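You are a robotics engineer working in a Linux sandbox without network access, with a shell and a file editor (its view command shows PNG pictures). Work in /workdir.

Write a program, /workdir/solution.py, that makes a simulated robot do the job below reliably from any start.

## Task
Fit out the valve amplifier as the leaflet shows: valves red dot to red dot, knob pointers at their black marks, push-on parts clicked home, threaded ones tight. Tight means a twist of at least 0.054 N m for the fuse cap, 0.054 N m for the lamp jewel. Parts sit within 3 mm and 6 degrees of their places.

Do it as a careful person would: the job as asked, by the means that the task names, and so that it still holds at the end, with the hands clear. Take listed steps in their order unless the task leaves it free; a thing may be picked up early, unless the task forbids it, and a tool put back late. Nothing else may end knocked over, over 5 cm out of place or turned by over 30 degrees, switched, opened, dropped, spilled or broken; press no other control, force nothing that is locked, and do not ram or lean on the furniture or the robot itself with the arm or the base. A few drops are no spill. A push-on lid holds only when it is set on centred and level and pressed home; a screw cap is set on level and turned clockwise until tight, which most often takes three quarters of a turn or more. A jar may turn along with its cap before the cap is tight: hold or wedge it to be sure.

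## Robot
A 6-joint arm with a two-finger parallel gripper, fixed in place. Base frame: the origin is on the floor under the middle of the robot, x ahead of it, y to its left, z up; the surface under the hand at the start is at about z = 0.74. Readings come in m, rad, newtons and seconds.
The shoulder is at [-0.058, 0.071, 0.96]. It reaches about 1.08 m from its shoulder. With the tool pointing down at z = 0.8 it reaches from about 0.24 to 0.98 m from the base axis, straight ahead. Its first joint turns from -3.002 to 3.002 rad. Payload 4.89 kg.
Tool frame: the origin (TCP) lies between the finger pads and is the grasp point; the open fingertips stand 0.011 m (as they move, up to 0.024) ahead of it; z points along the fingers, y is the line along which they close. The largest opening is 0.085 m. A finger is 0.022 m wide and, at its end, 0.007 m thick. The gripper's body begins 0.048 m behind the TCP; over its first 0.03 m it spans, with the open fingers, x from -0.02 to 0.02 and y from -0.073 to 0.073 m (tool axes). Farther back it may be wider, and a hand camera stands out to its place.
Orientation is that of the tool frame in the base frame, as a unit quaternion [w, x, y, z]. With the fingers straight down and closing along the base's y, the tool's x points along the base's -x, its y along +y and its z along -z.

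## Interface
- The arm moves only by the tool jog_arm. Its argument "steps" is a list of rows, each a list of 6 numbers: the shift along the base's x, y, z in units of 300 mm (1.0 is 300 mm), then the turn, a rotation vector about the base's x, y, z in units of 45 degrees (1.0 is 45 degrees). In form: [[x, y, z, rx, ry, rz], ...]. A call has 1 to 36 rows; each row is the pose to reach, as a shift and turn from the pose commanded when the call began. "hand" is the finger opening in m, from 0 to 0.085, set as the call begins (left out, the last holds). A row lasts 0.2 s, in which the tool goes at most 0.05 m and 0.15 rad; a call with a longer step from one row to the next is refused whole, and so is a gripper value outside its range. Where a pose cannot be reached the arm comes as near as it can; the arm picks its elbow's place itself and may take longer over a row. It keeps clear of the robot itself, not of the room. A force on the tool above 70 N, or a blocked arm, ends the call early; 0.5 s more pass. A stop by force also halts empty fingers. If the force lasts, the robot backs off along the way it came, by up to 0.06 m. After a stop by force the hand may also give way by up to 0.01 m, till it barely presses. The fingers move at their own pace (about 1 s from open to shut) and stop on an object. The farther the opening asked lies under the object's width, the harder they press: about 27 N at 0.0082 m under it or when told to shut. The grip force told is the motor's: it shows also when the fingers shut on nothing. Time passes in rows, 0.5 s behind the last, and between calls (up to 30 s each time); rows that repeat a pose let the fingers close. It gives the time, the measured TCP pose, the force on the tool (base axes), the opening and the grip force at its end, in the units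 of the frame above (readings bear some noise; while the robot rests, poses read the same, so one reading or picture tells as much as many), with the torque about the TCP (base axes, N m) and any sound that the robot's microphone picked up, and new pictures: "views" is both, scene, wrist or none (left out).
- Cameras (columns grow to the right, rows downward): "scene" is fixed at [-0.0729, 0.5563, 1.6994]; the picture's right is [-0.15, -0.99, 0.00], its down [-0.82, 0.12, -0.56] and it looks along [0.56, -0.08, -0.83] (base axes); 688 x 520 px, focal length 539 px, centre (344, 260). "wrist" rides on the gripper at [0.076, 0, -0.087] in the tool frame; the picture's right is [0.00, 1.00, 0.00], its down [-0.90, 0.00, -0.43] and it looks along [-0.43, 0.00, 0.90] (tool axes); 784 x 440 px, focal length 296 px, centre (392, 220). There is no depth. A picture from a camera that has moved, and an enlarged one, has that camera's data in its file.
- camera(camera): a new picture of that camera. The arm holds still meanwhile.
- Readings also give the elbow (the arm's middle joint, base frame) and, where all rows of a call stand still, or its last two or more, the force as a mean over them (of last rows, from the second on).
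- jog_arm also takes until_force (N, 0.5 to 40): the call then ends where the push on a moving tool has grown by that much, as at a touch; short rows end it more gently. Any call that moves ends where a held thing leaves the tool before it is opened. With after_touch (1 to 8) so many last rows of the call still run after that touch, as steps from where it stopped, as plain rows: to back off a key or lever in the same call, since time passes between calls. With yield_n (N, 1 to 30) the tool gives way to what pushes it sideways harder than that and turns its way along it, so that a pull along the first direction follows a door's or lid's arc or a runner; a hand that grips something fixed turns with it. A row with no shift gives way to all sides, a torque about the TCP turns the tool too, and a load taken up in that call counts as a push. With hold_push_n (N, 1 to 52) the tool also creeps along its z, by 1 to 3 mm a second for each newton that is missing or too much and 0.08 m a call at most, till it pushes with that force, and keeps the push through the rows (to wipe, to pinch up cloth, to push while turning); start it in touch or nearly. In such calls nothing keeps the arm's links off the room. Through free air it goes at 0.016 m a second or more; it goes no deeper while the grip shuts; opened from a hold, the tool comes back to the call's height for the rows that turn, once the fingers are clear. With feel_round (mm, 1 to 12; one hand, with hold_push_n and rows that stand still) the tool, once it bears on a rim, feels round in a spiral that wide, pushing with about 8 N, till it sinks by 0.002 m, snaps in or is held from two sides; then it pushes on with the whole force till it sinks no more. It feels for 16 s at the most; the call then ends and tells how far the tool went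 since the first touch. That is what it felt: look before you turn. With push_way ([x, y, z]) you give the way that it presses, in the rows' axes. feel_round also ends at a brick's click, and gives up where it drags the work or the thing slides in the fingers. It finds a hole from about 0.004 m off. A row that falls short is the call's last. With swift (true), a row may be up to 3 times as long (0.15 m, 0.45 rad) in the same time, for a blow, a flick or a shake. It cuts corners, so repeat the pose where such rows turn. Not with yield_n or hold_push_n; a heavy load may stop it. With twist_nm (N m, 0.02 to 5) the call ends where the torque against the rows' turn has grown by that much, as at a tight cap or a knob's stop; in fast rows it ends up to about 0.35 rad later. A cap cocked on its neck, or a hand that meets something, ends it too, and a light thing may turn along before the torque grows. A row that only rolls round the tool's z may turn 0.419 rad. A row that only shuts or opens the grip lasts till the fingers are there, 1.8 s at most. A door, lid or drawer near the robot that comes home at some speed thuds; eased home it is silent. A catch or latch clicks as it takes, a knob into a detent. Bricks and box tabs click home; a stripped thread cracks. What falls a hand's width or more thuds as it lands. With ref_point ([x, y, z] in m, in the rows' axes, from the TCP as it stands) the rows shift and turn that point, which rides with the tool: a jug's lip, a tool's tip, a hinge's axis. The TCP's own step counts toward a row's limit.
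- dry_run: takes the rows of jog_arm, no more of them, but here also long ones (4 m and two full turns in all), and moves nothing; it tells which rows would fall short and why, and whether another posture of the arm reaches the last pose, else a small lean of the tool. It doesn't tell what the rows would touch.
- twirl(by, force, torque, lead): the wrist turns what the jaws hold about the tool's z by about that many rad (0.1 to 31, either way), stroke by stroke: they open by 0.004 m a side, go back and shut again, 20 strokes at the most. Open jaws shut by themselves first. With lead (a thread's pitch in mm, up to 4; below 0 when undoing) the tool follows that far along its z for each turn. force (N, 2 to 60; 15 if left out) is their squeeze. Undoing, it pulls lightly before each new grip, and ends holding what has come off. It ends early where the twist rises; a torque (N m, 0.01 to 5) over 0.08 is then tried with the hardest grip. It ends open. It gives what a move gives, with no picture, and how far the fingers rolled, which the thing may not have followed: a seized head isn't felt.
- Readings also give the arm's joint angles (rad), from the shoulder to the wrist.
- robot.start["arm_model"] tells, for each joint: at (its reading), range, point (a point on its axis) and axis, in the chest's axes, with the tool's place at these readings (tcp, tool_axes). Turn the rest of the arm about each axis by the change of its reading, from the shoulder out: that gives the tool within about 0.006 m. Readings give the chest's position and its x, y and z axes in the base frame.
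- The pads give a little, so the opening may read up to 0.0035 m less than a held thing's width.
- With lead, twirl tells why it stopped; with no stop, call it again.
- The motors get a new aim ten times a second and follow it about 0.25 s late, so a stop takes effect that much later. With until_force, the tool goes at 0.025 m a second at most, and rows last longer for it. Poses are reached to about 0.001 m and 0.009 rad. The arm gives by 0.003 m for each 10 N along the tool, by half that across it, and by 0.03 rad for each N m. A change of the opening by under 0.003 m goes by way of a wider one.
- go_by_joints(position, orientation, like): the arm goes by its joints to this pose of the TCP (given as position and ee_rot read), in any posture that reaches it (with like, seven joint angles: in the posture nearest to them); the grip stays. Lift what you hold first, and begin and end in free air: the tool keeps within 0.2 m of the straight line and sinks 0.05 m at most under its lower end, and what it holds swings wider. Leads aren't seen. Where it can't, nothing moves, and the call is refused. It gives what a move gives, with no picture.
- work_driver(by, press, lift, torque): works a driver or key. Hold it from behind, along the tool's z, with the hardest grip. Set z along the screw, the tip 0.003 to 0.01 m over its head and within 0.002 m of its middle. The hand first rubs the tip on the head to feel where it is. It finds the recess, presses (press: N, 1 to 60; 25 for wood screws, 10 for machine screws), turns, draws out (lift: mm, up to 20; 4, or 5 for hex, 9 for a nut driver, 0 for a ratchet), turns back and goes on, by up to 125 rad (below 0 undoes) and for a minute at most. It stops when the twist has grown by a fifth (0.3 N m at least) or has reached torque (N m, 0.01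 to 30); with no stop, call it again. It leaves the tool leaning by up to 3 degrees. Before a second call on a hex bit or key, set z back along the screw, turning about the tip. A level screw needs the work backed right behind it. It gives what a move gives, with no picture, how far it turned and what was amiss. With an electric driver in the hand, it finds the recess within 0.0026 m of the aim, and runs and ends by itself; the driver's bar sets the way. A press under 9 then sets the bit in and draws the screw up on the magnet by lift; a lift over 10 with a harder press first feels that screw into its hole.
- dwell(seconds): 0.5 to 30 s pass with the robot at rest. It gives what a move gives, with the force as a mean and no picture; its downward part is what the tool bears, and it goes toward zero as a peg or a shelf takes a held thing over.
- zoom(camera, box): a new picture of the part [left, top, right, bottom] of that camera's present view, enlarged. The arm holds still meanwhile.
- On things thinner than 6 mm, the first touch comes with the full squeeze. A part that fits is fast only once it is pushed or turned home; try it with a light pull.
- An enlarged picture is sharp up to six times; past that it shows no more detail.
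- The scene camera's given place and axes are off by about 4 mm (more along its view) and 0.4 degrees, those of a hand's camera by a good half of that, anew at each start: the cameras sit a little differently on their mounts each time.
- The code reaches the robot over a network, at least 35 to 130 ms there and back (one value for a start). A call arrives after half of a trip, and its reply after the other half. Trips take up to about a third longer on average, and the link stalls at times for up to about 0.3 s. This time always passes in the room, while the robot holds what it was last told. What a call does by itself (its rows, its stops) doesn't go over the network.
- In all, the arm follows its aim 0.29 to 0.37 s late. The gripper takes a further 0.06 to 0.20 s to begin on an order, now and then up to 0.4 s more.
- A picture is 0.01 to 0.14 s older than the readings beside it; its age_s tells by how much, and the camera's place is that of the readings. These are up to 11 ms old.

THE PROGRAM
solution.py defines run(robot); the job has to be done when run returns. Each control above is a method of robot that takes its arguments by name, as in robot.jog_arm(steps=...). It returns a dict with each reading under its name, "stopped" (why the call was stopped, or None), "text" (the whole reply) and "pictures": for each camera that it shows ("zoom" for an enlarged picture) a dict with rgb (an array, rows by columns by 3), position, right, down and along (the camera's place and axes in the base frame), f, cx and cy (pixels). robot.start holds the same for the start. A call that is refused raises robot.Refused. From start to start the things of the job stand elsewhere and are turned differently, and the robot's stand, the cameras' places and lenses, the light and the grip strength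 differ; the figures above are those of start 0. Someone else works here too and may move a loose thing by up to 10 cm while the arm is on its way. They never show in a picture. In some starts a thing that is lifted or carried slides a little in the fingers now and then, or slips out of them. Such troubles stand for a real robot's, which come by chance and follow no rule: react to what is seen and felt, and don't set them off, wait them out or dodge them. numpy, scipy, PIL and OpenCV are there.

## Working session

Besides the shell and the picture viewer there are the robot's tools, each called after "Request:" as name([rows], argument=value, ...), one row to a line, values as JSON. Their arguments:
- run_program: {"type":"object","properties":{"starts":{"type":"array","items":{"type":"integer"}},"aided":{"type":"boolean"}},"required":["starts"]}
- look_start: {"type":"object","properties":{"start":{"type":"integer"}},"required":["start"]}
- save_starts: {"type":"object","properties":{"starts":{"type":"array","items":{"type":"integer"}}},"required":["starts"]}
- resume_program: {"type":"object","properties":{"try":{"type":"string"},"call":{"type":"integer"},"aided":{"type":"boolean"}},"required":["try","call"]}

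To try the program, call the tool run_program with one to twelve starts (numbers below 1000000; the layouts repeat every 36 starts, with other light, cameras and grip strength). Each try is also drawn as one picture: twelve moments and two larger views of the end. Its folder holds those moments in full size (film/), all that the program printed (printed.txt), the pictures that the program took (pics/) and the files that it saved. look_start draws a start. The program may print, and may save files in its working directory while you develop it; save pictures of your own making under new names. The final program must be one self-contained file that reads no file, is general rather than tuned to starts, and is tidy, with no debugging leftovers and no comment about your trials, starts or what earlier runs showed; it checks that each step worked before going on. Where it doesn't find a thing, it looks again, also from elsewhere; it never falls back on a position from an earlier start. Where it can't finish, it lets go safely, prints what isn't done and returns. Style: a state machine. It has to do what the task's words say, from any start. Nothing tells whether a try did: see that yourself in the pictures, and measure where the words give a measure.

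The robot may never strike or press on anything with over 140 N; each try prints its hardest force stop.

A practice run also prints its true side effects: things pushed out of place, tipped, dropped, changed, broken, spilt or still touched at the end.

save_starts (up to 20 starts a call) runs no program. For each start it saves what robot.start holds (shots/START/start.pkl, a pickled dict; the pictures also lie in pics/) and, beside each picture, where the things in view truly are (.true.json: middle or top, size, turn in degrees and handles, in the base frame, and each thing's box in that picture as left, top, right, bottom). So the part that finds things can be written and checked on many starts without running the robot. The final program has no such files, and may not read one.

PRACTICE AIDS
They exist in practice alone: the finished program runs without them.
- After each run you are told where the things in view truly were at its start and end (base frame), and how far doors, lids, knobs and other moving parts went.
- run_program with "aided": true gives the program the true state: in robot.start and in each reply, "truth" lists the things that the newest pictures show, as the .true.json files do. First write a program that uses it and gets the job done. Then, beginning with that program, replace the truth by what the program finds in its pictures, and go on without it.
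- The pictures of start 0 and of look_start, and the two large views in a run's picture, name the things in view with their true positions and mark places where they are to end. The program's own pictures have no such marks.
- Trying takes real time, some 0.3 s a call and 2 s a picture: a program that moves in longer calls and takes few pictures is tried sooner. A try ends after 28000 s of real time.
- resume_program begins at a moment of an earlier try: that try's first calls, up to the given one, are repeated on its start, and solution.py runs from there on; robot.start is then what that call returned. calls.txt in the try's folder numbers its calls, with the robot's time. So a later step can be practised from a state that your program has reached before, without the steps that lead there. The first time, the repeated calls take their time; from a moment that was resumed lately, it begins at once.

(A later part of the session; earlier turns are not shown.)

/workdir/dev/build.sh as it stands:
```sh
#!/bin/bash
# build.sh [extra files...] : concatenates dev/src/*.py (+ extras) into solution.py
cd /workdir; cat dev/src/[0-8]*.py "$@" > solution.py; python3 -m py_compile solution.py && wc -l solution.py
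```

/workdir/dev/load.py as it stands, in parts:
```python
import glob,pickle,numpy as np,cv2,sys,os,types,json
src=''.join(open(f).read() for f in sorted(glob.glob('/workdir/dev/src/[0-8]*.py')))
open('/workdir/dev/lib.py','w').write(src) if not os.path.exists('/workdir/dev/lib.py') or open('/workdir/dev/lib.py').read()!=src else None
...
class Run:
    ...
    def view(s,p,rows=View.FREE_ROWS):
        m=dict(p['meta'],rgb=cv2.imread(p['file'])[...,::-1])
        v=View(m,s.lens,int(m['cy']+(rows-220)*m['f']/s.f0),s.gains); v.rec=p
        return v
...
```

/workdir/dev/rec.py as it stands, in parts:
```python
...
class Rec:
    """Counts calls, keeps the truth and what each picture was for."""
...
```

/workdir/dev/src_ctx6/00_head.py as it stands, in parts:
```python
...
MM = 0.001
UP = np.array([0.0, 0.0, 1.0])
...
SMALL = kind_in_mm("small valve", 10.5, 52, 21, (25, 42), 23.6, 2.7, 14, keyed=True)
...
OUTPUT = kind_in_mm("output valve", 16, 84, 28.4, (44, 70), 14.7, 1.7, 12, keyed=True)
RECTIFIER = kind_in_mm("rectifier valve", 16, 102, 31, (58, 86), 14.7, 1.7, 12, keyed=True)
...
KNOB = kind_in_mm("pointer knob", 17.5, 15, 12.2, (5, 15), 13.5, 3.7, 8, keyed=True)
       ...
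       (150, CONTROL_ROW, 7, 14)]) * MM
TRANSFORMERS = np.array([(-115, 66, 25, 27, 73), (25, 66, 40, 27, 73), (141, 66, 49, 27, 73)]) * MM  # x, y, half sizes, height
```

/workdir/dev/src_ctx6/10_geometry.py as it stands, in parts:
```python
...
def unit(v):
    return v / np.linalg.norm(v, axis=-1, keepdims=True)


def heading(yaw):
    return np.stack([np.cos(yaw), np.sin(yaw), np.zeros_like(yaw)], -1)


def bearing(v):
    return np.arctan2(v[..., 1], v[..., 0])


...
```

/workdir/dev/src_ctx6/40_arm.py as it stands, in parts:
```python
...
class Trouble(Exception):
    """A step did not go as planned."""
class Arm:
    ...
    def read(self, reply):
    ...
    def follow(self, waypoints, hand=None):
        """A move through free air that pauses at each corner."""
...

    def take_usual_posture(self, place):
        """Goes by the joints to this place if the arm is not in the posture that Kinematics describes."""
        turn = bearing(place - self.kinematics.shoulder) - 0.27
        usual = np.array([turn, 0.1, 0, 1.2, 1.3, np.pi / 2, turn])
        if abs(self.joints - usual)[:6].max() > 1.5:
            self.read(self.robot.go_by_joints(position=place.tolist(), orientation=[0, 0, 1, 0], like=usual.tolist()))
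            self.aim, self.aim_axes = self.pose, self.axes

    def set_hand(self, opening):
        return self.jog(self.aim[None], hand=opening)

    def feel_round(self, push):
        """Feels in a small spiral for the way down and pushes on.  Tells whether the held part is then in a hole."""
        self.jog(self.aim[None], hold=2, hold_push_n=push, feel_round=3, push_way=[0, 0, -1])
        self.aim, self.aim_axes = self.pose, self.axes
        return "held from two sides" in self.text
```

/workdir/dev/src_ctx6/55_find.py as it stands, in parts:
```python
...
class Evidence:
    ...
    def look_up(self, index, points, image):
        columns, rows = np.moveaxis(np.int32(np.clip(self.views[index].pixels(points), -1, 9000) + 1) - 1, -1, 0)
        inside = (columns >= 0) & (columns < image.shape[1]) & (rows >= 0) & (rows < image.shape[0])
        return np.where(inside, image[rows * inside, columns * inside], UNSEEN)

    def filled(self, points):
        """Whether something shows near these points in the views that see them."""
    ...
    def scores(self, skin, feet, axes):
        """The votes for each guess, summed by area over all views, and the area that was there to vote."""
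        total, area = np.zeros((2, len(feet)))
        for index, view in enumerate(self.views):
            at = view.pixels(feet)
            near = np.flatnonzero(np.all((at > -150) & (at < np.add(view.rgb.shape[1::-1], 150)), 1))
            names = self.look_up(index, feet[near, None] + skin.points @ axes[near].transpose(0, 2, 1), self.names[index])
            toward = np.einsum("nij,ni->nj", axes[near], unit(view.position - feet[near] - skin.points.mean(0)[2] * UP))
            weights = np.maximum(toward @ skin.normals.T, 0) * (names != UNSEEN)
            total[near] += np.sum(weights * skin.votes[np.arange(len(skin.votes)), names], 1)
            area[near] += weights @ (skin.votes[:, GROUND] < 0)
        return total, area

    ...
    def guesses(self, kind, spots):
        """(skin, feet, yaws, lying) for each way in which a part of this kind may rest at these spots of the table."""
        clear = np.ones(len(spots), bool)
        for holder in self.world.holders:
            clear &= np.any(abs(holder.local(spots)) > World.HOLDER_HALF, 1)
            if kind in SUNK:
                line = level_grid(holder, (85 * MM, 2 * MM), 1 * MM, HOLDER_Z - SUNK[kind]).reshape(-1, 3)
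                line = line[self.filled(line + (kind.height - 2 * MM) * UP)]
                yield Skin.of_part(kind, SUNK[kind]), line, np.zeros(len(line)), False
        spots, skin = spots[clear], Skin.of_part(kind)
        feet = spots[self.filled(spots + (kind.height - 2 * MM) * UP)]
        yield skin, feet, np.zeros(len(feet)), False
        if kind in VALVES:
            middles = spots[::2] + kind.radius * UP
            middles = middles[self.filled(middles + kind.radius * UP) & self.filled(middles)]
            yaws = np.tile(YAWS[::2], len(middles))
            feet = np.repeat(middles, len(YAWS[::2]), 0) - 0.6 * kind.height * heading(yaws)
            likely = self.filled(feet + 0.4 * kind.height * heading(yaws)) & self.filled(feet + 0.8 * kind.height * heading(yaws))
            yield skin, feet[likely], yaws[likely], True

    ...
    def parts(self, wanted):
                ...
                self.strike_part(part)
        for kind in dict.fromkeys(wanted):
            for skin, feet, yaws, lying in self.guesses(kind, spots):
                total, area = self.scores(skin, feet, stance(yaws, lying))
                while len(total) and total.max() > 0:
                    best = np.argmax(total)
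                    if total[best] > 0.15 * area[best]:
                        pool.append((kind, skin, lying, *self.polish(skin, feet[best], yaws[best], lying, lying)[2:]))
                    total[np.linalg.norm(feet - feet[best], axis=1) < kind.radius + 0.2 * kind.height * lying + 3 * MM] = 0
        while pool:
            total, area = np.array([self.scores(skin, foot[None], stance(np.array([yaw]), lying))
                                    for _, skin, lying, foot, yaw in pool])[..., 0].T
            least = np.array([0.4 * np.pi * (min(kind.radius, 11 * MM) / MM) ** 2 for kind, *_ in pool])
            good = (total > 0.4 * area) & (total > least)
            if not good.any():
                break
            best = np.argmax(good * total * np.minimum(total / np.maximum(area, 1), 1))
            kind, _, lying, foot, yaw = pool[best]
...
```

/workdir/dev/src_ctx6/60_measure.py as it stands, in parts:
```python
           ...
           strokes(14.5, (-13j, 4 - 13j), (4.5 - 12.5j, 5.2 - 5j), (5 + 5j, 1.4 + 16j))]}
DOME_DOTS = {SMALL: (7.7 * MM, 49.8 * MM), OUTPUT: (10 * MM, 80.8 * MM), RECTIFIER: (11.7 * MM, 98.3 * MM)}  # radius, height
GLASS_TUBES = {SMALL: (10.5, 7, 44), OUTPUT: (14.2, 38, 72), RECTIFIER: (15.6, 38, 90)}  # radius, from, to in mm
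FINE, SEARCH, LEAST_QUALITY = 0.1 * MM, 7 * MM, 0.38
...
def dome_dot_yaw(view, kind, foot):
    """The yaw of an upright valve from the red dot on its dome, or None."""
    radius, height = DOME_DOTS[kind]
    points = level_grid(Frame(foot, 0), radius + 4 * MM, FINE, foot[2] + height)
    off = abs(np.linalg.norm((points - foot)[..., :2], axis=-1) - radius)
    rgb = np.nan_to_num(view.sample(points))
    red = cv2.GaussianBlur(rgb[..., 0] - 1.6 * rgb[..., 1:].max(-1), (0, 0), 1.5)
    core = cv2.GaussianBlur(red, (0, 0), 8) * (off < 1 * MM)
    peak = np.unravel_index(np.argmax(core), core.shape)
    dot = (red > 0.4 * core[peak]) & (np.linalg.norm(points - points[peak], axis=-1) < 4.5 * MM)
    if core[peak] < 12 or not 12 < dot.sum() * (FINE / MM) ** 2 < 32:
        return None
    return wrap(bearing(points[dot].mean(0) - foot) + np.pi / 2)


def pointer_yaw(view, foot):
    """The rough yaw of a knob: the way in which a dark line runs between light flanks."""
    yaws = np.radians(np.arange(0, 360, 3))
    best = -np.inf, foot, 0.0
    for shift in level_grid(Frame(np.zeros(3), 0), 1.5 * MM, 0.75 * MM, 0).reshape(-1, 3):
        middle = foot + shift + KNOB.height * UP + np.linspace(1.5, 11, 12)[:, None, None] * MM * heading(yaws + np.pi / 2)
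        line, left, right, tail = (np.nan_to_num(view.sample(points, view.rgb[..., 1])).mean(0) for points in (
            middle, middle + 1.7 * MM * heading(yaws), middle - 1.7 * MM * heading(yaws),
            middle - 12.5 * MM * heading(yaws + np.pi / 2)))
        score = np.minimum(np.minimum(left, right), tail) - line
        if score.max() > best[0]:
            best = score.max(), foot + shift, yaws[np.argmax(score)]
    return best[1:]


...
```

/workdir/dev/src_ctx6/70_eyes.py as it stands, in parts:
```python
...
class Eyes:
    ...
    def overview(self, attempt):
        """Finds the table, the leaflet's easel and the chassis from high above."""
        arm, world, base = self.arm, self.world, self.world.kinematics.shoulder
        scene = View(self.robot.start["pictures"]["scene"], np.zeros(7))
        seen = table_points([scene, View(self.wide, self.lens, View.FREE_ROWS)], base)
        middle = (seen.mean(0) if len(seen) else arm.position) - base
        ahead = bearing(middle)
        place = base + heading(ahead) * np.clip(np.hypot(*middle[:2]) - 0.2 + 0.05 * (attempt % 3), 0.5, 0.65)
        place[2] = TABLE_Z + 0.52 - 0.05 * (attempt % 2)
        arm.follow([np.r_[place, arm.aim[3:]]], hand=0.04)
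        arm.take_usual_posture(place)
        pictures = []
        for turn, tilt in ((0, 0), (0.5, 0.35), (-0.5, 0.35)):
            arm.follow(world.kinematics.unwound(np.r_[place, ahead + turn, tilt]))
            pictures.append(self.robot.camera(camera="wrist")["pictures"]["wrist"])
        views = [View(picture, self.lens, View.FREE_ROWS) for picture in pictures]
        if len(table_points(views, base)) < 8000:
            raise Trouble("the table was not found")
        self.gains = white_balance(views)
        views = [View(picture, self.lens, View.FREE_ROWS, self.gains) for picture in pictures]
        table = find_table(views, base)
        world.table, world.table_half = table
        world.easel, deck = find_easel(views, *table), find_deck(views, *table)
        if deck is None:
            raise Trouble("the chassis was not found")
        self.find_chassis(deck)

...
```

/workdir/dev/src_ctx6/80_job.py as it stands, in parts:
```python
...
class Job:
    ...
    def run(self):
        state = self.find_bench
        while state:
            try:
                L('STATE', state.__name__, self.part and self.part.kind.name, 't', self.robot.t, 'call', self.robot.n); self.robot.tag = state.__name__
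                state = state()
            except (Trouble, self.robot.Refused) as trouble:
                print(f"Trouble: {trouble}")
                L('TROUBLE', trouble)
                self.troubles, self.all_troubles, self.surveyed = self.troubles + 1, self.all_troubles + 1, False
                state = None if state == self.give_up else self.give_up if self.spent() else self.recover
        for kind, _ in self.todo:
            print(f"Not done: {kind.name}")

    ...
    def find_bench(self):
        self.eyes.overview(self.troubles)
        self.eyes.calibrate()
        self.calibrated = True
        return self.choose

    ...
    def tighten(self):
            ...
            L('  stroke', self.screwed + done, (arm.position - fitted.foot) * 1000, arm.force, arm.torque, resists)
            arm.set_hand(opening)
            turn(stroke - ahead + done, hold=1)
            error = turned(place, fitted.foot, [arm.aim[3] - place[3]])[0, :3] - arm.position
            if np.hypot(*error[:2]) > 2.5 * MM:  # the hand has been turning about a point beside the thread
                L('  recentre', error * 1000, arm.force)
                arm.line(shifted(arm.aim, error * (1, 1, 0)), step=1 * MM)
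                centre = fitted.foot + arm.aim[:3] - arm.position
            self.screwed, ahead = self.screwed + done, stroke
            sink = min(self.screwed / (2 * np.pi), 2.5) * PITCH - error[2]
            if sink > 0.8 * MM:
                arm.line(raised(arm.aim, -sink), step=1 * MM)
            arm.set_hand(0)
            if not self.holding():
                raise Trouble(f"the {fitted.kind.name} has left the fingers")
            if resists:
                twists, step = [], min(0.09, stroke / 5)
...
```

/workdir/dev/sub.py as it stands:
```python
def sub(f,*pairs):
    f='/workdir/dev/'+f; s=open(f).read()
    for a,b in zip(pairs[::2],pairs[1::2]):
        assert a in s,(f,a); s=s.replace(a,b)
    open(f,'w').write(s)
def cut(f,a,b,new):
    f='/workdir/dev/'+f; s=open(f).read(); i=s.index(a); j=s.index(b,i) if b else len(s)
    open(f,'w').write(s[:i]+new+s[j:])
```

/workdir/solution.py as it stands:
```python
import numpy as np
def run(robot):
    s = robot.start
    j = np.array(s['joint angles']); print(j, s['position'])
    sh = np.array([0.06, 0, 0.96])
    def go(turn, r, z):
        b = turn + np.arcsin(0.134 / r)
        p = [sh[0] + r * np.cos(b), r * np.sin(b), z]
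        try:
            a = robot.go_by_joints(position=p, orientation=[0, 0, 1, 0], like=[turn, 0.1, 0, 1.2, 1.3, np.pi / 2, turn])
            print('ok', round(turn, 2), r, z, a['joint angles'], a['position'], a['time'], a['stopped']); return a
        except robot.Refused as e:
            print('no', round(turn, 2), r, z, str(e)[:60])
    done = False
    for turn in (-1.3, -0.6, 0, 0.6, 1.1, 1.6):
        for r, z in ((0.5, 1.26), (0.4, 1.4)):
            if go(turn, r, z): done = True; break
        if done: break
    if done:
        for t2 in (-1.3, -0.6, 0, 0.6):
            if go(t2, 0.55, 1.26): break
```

```bash
cd /workdir/dev; cat > /tmp/e1.py <<'E'
import sys; sys.path.insert(0,'/workdir/dev')
from sub import *
cut('src/40_arm.py','    def take_usual_posture','    def set_hand','''    def take_usual_posture(self, place):
        """Tells whether the arm has the posture that Kinematics describes, or could be given it by going to place.

        Where the joints have no direct way there, they go by a place further round, on the side where they are.
        """
        shoulder = self.kinematics.shoulder

        def usual(point):
            turn = bearing(point - shoulder) - 0.27
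            return np.array([turn, 0.1, 0, 1.2, 1.3, np.pi / 2, turn])

        def go(point):
            try:
                self.read(self.robot.go_by_joints(position=point.tolist(), orientation=[0, 0, 1, 0],
                                                  like=usual(point).tolist()))
            except self.robot.Refused:
                return False
            self.aim, self.aim_axes = self.pose, self.axes
            return True

        if abs(self.joints - usual(self.position))[:6].max() < 1.5:
            return True
        for _ in range(3):
            if go(place):
                return True
            for detour in np.linspace(bearing(place - shoulder), self.joints[0] + 0.27, 7)[1:]:
                if go(shoulder + 0.48 * heading(detour) + 0.32 * UP):
                    break
        return False

''')
sub('src/70_eyes.py','''        arm.follow([np.r_[place, arm.aim[3:]]], hand=0.04)
        arm.take_usual_posture(place)
''','''        unfolded = arm.take_usual_posture(place)
        arm.follow([np.r_[place, arm.aim[3:]]], hand=0.04)
        if not (unfolded or arm.take_usual_posture(place)):
            raise Trouble("the arm could not take its usual posture")
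''')
sub('src/00_head.py','''TRANSFORMERS = np.array([(-115, 66, 25, 27, 73), (25, 66, 40, 27, 73), (141, 66, 49, 27, 73)]) * MM  # x, y, half sizes, height''',
'''TRANSFORMERS = np.array(  # x, y, half sizes, height
    [(-115, 66, 25, 27, 73), (25, 66, 40, 27, 73), (141, 66, 49, 27, 73)]) * MM''')
sub('src/55_find.py','''            names = self.look_up(index, feet[near, None] + skin.points @ axes[near].transpose(0, 2, 1), self.names[index])
            toward = np.einsum("nij,ni->nj", axes[near], unit(view.position - feet[near] - skin.points.mean(0)[2] * UP))
''','''            points = feet[near, None] + skin.points @ axes[near].transpose(0, 2, 1)
            names = self.look_up(index, points, self.names[index])
            toward = unit(view.position - feet[near] - skin.points.mean(0)[2] * UP)
            toward = np.einsum("nij,ni->nj", axes[near], toward)
''','''            likely = self.filled(feet + 0.4 * kind.height * heading(yaws)) & self.filled(feet + 0.8 * kind.height * heading(yaws))
''','''            likely = np.all([self.filled(feet + along * kind.height * heading(yaws)) for along in (0.4, 0.8)], 0)
''','''                    total[np.linalg.norm(feet - feet[best], axis=1) < kind.radius + 0.2 * kind.height * lying + 3 * MM] = 0
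''','''                    apart = np.linalg.norm(feet - feet[best], axis=1)
                    total[apart < kind.radius + 0.2 * kind.height * lying + 3 * MM] = 0
''')
sub('src/60_measure.py','''DOME_DOTS = {SMALL: (7.7 * MM, 49.8 * MM), OUTPUT: (10 * MM, 80.8 * MM), RECTIFIER: (11.7 * MM, 98.3 * MM)}  # radius, height
''','''DOME_DOTS = {SMALL: (7.7, 49.8), OUTPUT: (10, 80.8), RECTIFIER: (11.7, 98.3)}  # radius, height in mm
''','''    radius, height = DOME_DOTS[kind]
''','''    radius, height = np.multiply(DOME_DOTS[kind], MM)
''','''        middle = foot + shift + KNOB.height * UP + np.linspace(1.5, 11, 12)[:, None, None] * MM * heading(yaws + np.pi / 2)
''','''        middle = foot + shift + KNOB.height * UP + np.linspace(1.5, 11, 12)[:, None, None] * MM * ahead
''','''            middle - 12.5 * MM * heading(yaws + np.pi / 2)))''','''            middle - 12.5 * MM * ahead))''',
'''    best = -np.inf, foot, 0.0
    for shift''','''    ahead, best = heading(yaws + np.pi / 2), (-np.inf, foot, 0.0)
    for shift''')
E
python3 /tmp/e1.py
cat > clean.py <<'E'
import glob,re
src=''.join(open(f).read() for f in sorted(glob.glob('/workdir/dev/src/[0-8]*.py')))
out=[l for l in src.split('\n') if not re.match(r"\s*(t = self.transfer; )?L\(",l)]
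s='\n'.join(out)
assert not re.search(r'\bL\(',s) and 'robot.tag' not in s
open('/workdir/solution.py','w').write(s)
for i,l in enumerate(out):
    if len(l)>120: print('long',i+1,l)
compile(s,'s','exec'); print(len(out),'lines')
# names used only once
import collections
c=collections.Counter(re.findall(r'[A-Za-z_][A-Za-z_0-9]*',re.sub(r'(?s)""".*?"""|#[^\n]*|"[^"\n]*"','',s)))
import ast
t=ast.parse(s); defs=set()
for n in ast.walk(t):
    if isinstance(n,(ast.FunctionDef,ast.ClassDef)): defs.add(n.name)
    if isinstance(n,ast.Name) and isinstance(n.ctx,ast.Store): defs.add(n.id)
    if isinstance(n,ast.Attribute) and isinstance(n.ctx,ast.Store): defs.add(n.attr)
    if isinstance(n,ast.alias): defs.add(n.asname or n.name)
print('once:',[d for d in defs if c[d]==1])
for f in ast.walk(t):
    if isinstance(f,ast.FunctionDef):
        st={n.id for n in ast.walk(f) if isinstance(n,ast.Name) and isinstance(n.ctx,ast.Store)}|{a.arg for a in f.args.args}
        ld={n.id for n in ast.walk(f) if isinstance(n,ast.Name) and isinstance(n.ctx,ast.Load)}
        u=st-ld-{'_','self','cls'}
        if u: print('unused in',f.name,u)
E
python3 clean.py; cat fake.py | head -50
```

```text
1753 lines
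once: []
# smoke test: kinematic fake robot that stops with no pictures; only checks that the module imports and Job constructs
import pickle,sys; sys.path.insert(0,'/workdir'); import os; os.chdir('/tmp')
import solution
st=pickle.load(open('/workdir/shots/0/start.pkl','rb'))
class R: start=st; Refused=KeyError
j=solution.Job(solution.Rec(R())); print('ok')
```

```bash
cd /workdir; cat > dev/expF.py <<'E'
def run(robot):
    rec = Rec(robot); job = Job(rec)
    try: job.find_bench()
    except Exception: print(traceback.format_exc()[-300:])
    print('joints', job.arm.joints, 'calibrated', job.calibrated, 'calls', rec.n)
E
dev/build.sh dev/rec.py dev/expF.py
```

```text
1822 solution.py
```

Request:
run_program(starts=[308,247])

```text
start 308: the program ran to its end; ended at 45 s after 32 calls; force stops 0; side effects: none; picture: runs/029_start308/film.png
truly, at the start (base frame, m): amplifier chassis middle [0.272, -0.375, 0.805], turned -113.0 degrees; small valve middle [0.489, -0.137, 0.766], turned 93.0 degrees; valve shield middle [0.573, -0.103, 0.769], turned 99.0 degrees; small valve middle [0.477, -0.206, 0.779], turned -175.0 degrees; valve shield middle [0.49, -0.022, 0.769], turned 82.0 degrees; small valve middle [0.542, -0.196, 0.766], turned -76.0 degrees; valve shield middle [0.401, -0.102, 0.769], turned -67.0 degrees; output valve middle [0.182, -0.7, 0.788], turned -158.0 degrees; output valve middle [0.231, -0.738, 0.788], turned -83.0 degrees; rectifier valve middle [-0.008, -0.561, 0.756], turned -137.0 degrees; pointer knob middle [-0.008, -0.685, 0.748], turned 27.0 degrees; pointer knob middle [0.072, -0.76, 0.748], turned -176.0 degrees; pointer knob middle [-0.034, -0.63, 0.748], turned -63.0 degrees; fuse cap middle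 [0.456, -0.631, 0.751], turned 164.0 degrees; lamp jewel middle [0.194, -0.847, 0.749], turned 61.0 degrees
truly, at the end (base frame, m): amplifier chassis middle [0.272, -0.375, 0.805], turned -113.0 degrees; small valve middle [0.489, -0.137, 0.766], turned 93.0 degrees; valve shield middle [0.573, -0.103, 0.769], turned 99.0 degrees; small valve middle [0.477, -0.206, 0.779], turned -175.0 degrees; valve shield middle [0.49, -0.022, 0.769], turned 82.0 degrees; small valve middle [0.542, -0.196, 0.766], turned -76.0 degrees; valve shield middle [0.401, -0.102, 0.769], turned -67.0 degrees; output valve middle [0.182, -0.7, 0.788], turned -158.0 degrees; output valve middle [0.231, -0.738, 0.788], turned -83.0 degrees; rectifier valve middle [-0.008, -0.561, 0.756], turned -137.0 degrees; pointer knob middle [-0.008, -0.685, 0.748], turned 27.0 degrees; pointer knob middle [0.072, -0.76, 0.748], turned -176.0 degrees; pointer knob middle [-0.034, -0.63, 0.748], turned -63.0 degrees; fuse cap middle [0.456, -0.631, 0.751], turned 164.0 degrees; lamp jewel middle [0.194, -0.847, 0.749], turned 61.0 degrees; valve holder middle [0.182, -0.7, 0.753], turned -128.0 degrees
joints [-1.714 -0.098  0.     2.007  1.909  1.567  1.426] calibrated True calls 27

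start 247: the program ran to its end; ended at 43 s after 27 calls; force stops 0; side effects: none; picture: runs/029_start247/film.png
truly, at the start (base frame, m): amplifier chassis middle [0.38, -0.543, 0.805], turned -43.0 degrees; small valve middle [0.537, -0.126, 0.766], turned 23.0 degrees; valve shield middle [0.384, -0.239, 0.769], turned -168.0 degrees; small valve middle [0.524, -0.26, 0.779], turned -169.0 degrees; valve shield middle [0.463, -0.37, 0.769], turned -147.0 degrees; small valve middle [0.563, -0.291, 0.779], turned -69.0 degrees; valve shield middle [0.606, -0.145, 0.769], turned -9.0 degrees; output valve middle [0.274, -0.652, 0.782], turned 169.0 degrees; output valve middle [0.327, -0.772, 0.782], turned -138.0 degrees; rectifier valve middle [0.125, -0.642, 0.797], turned -114.0 degrees; pointer knob middle [0.059, -0.7, 0.748], turned 167.0 degrees; pointer knob middle [0.28, -0.856, 0.748], turned 170.0 degrees; pointer knob middle [0.176, -0.834, 0.748], turned 8.0 degrees; fuse cap middle [-0.041, -0.764, 0.751], turned 63.0 degrees; lamp jewel middle [0.16, -0.541, 0.749], turned 32.0 degrees
truly, at the end (base frame, m): amplifier chassis middle [0.38, -0.543, 0.805], turned -43.0 degrees; small valve middle [0.537, -0.126, 0.766], turned 23.0 degrees; valve shield middle [0.384, -0.239, 0.769], turned -168.0 degrees; small valve middle [0.524, -0.26, 0.779], turned -169.0 degrees; valve shield middle [0.463, -0.37, 0.769], turned -147.0 degrees; small valve middle [0.563, -0.291, 0.779], turned -69.0 degrees; valve shield middle [0.606, -0.145, 0.769], turned -9.0 degrees; output valve middle [0.274, -0.652, 0.782], turned 169.0 degrees; output valve middle [0.327, -0.772, 0.782], turned -138.0 degrees; rectifier valve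 middle [0.125, -0.642, 0.797], turned -114.0 degrees; pointer knob middle [0.059, -0.7, 0.748], turned 167.0 degrees; pointer knob middle [0.28, -0.856, 0.748], turned 170.0 degrees; pointer knob middle [0.176, -0.834, 0.748], turned 8.0 degrees; fuse cap middle [-0.041, -0.764, 0.751], turned 63.0 degrees; lamp jewel middle [0.16, -0.541, 0.749], turned 32.0 degrees; valve holder middle [0.173, -0.681, 0.753], turned -129.0 degrees
joints [-1.464  0.482  0.     1.415  1.99   1.382  2.03 ] calibrated True calls 27
```

```bash
cd /workdir/dev; python3 - <<'E'
from sub import *
sub('src/80_job.py','self.screwed, ahead = self.screwed + done, stroke','self.screwed, ahead = self.screwed + max(done, 0), stroke')
E
python3 clean.py; cp ../solution.py solution_030_clean.py
```

```text
1753 lines
once: []
```

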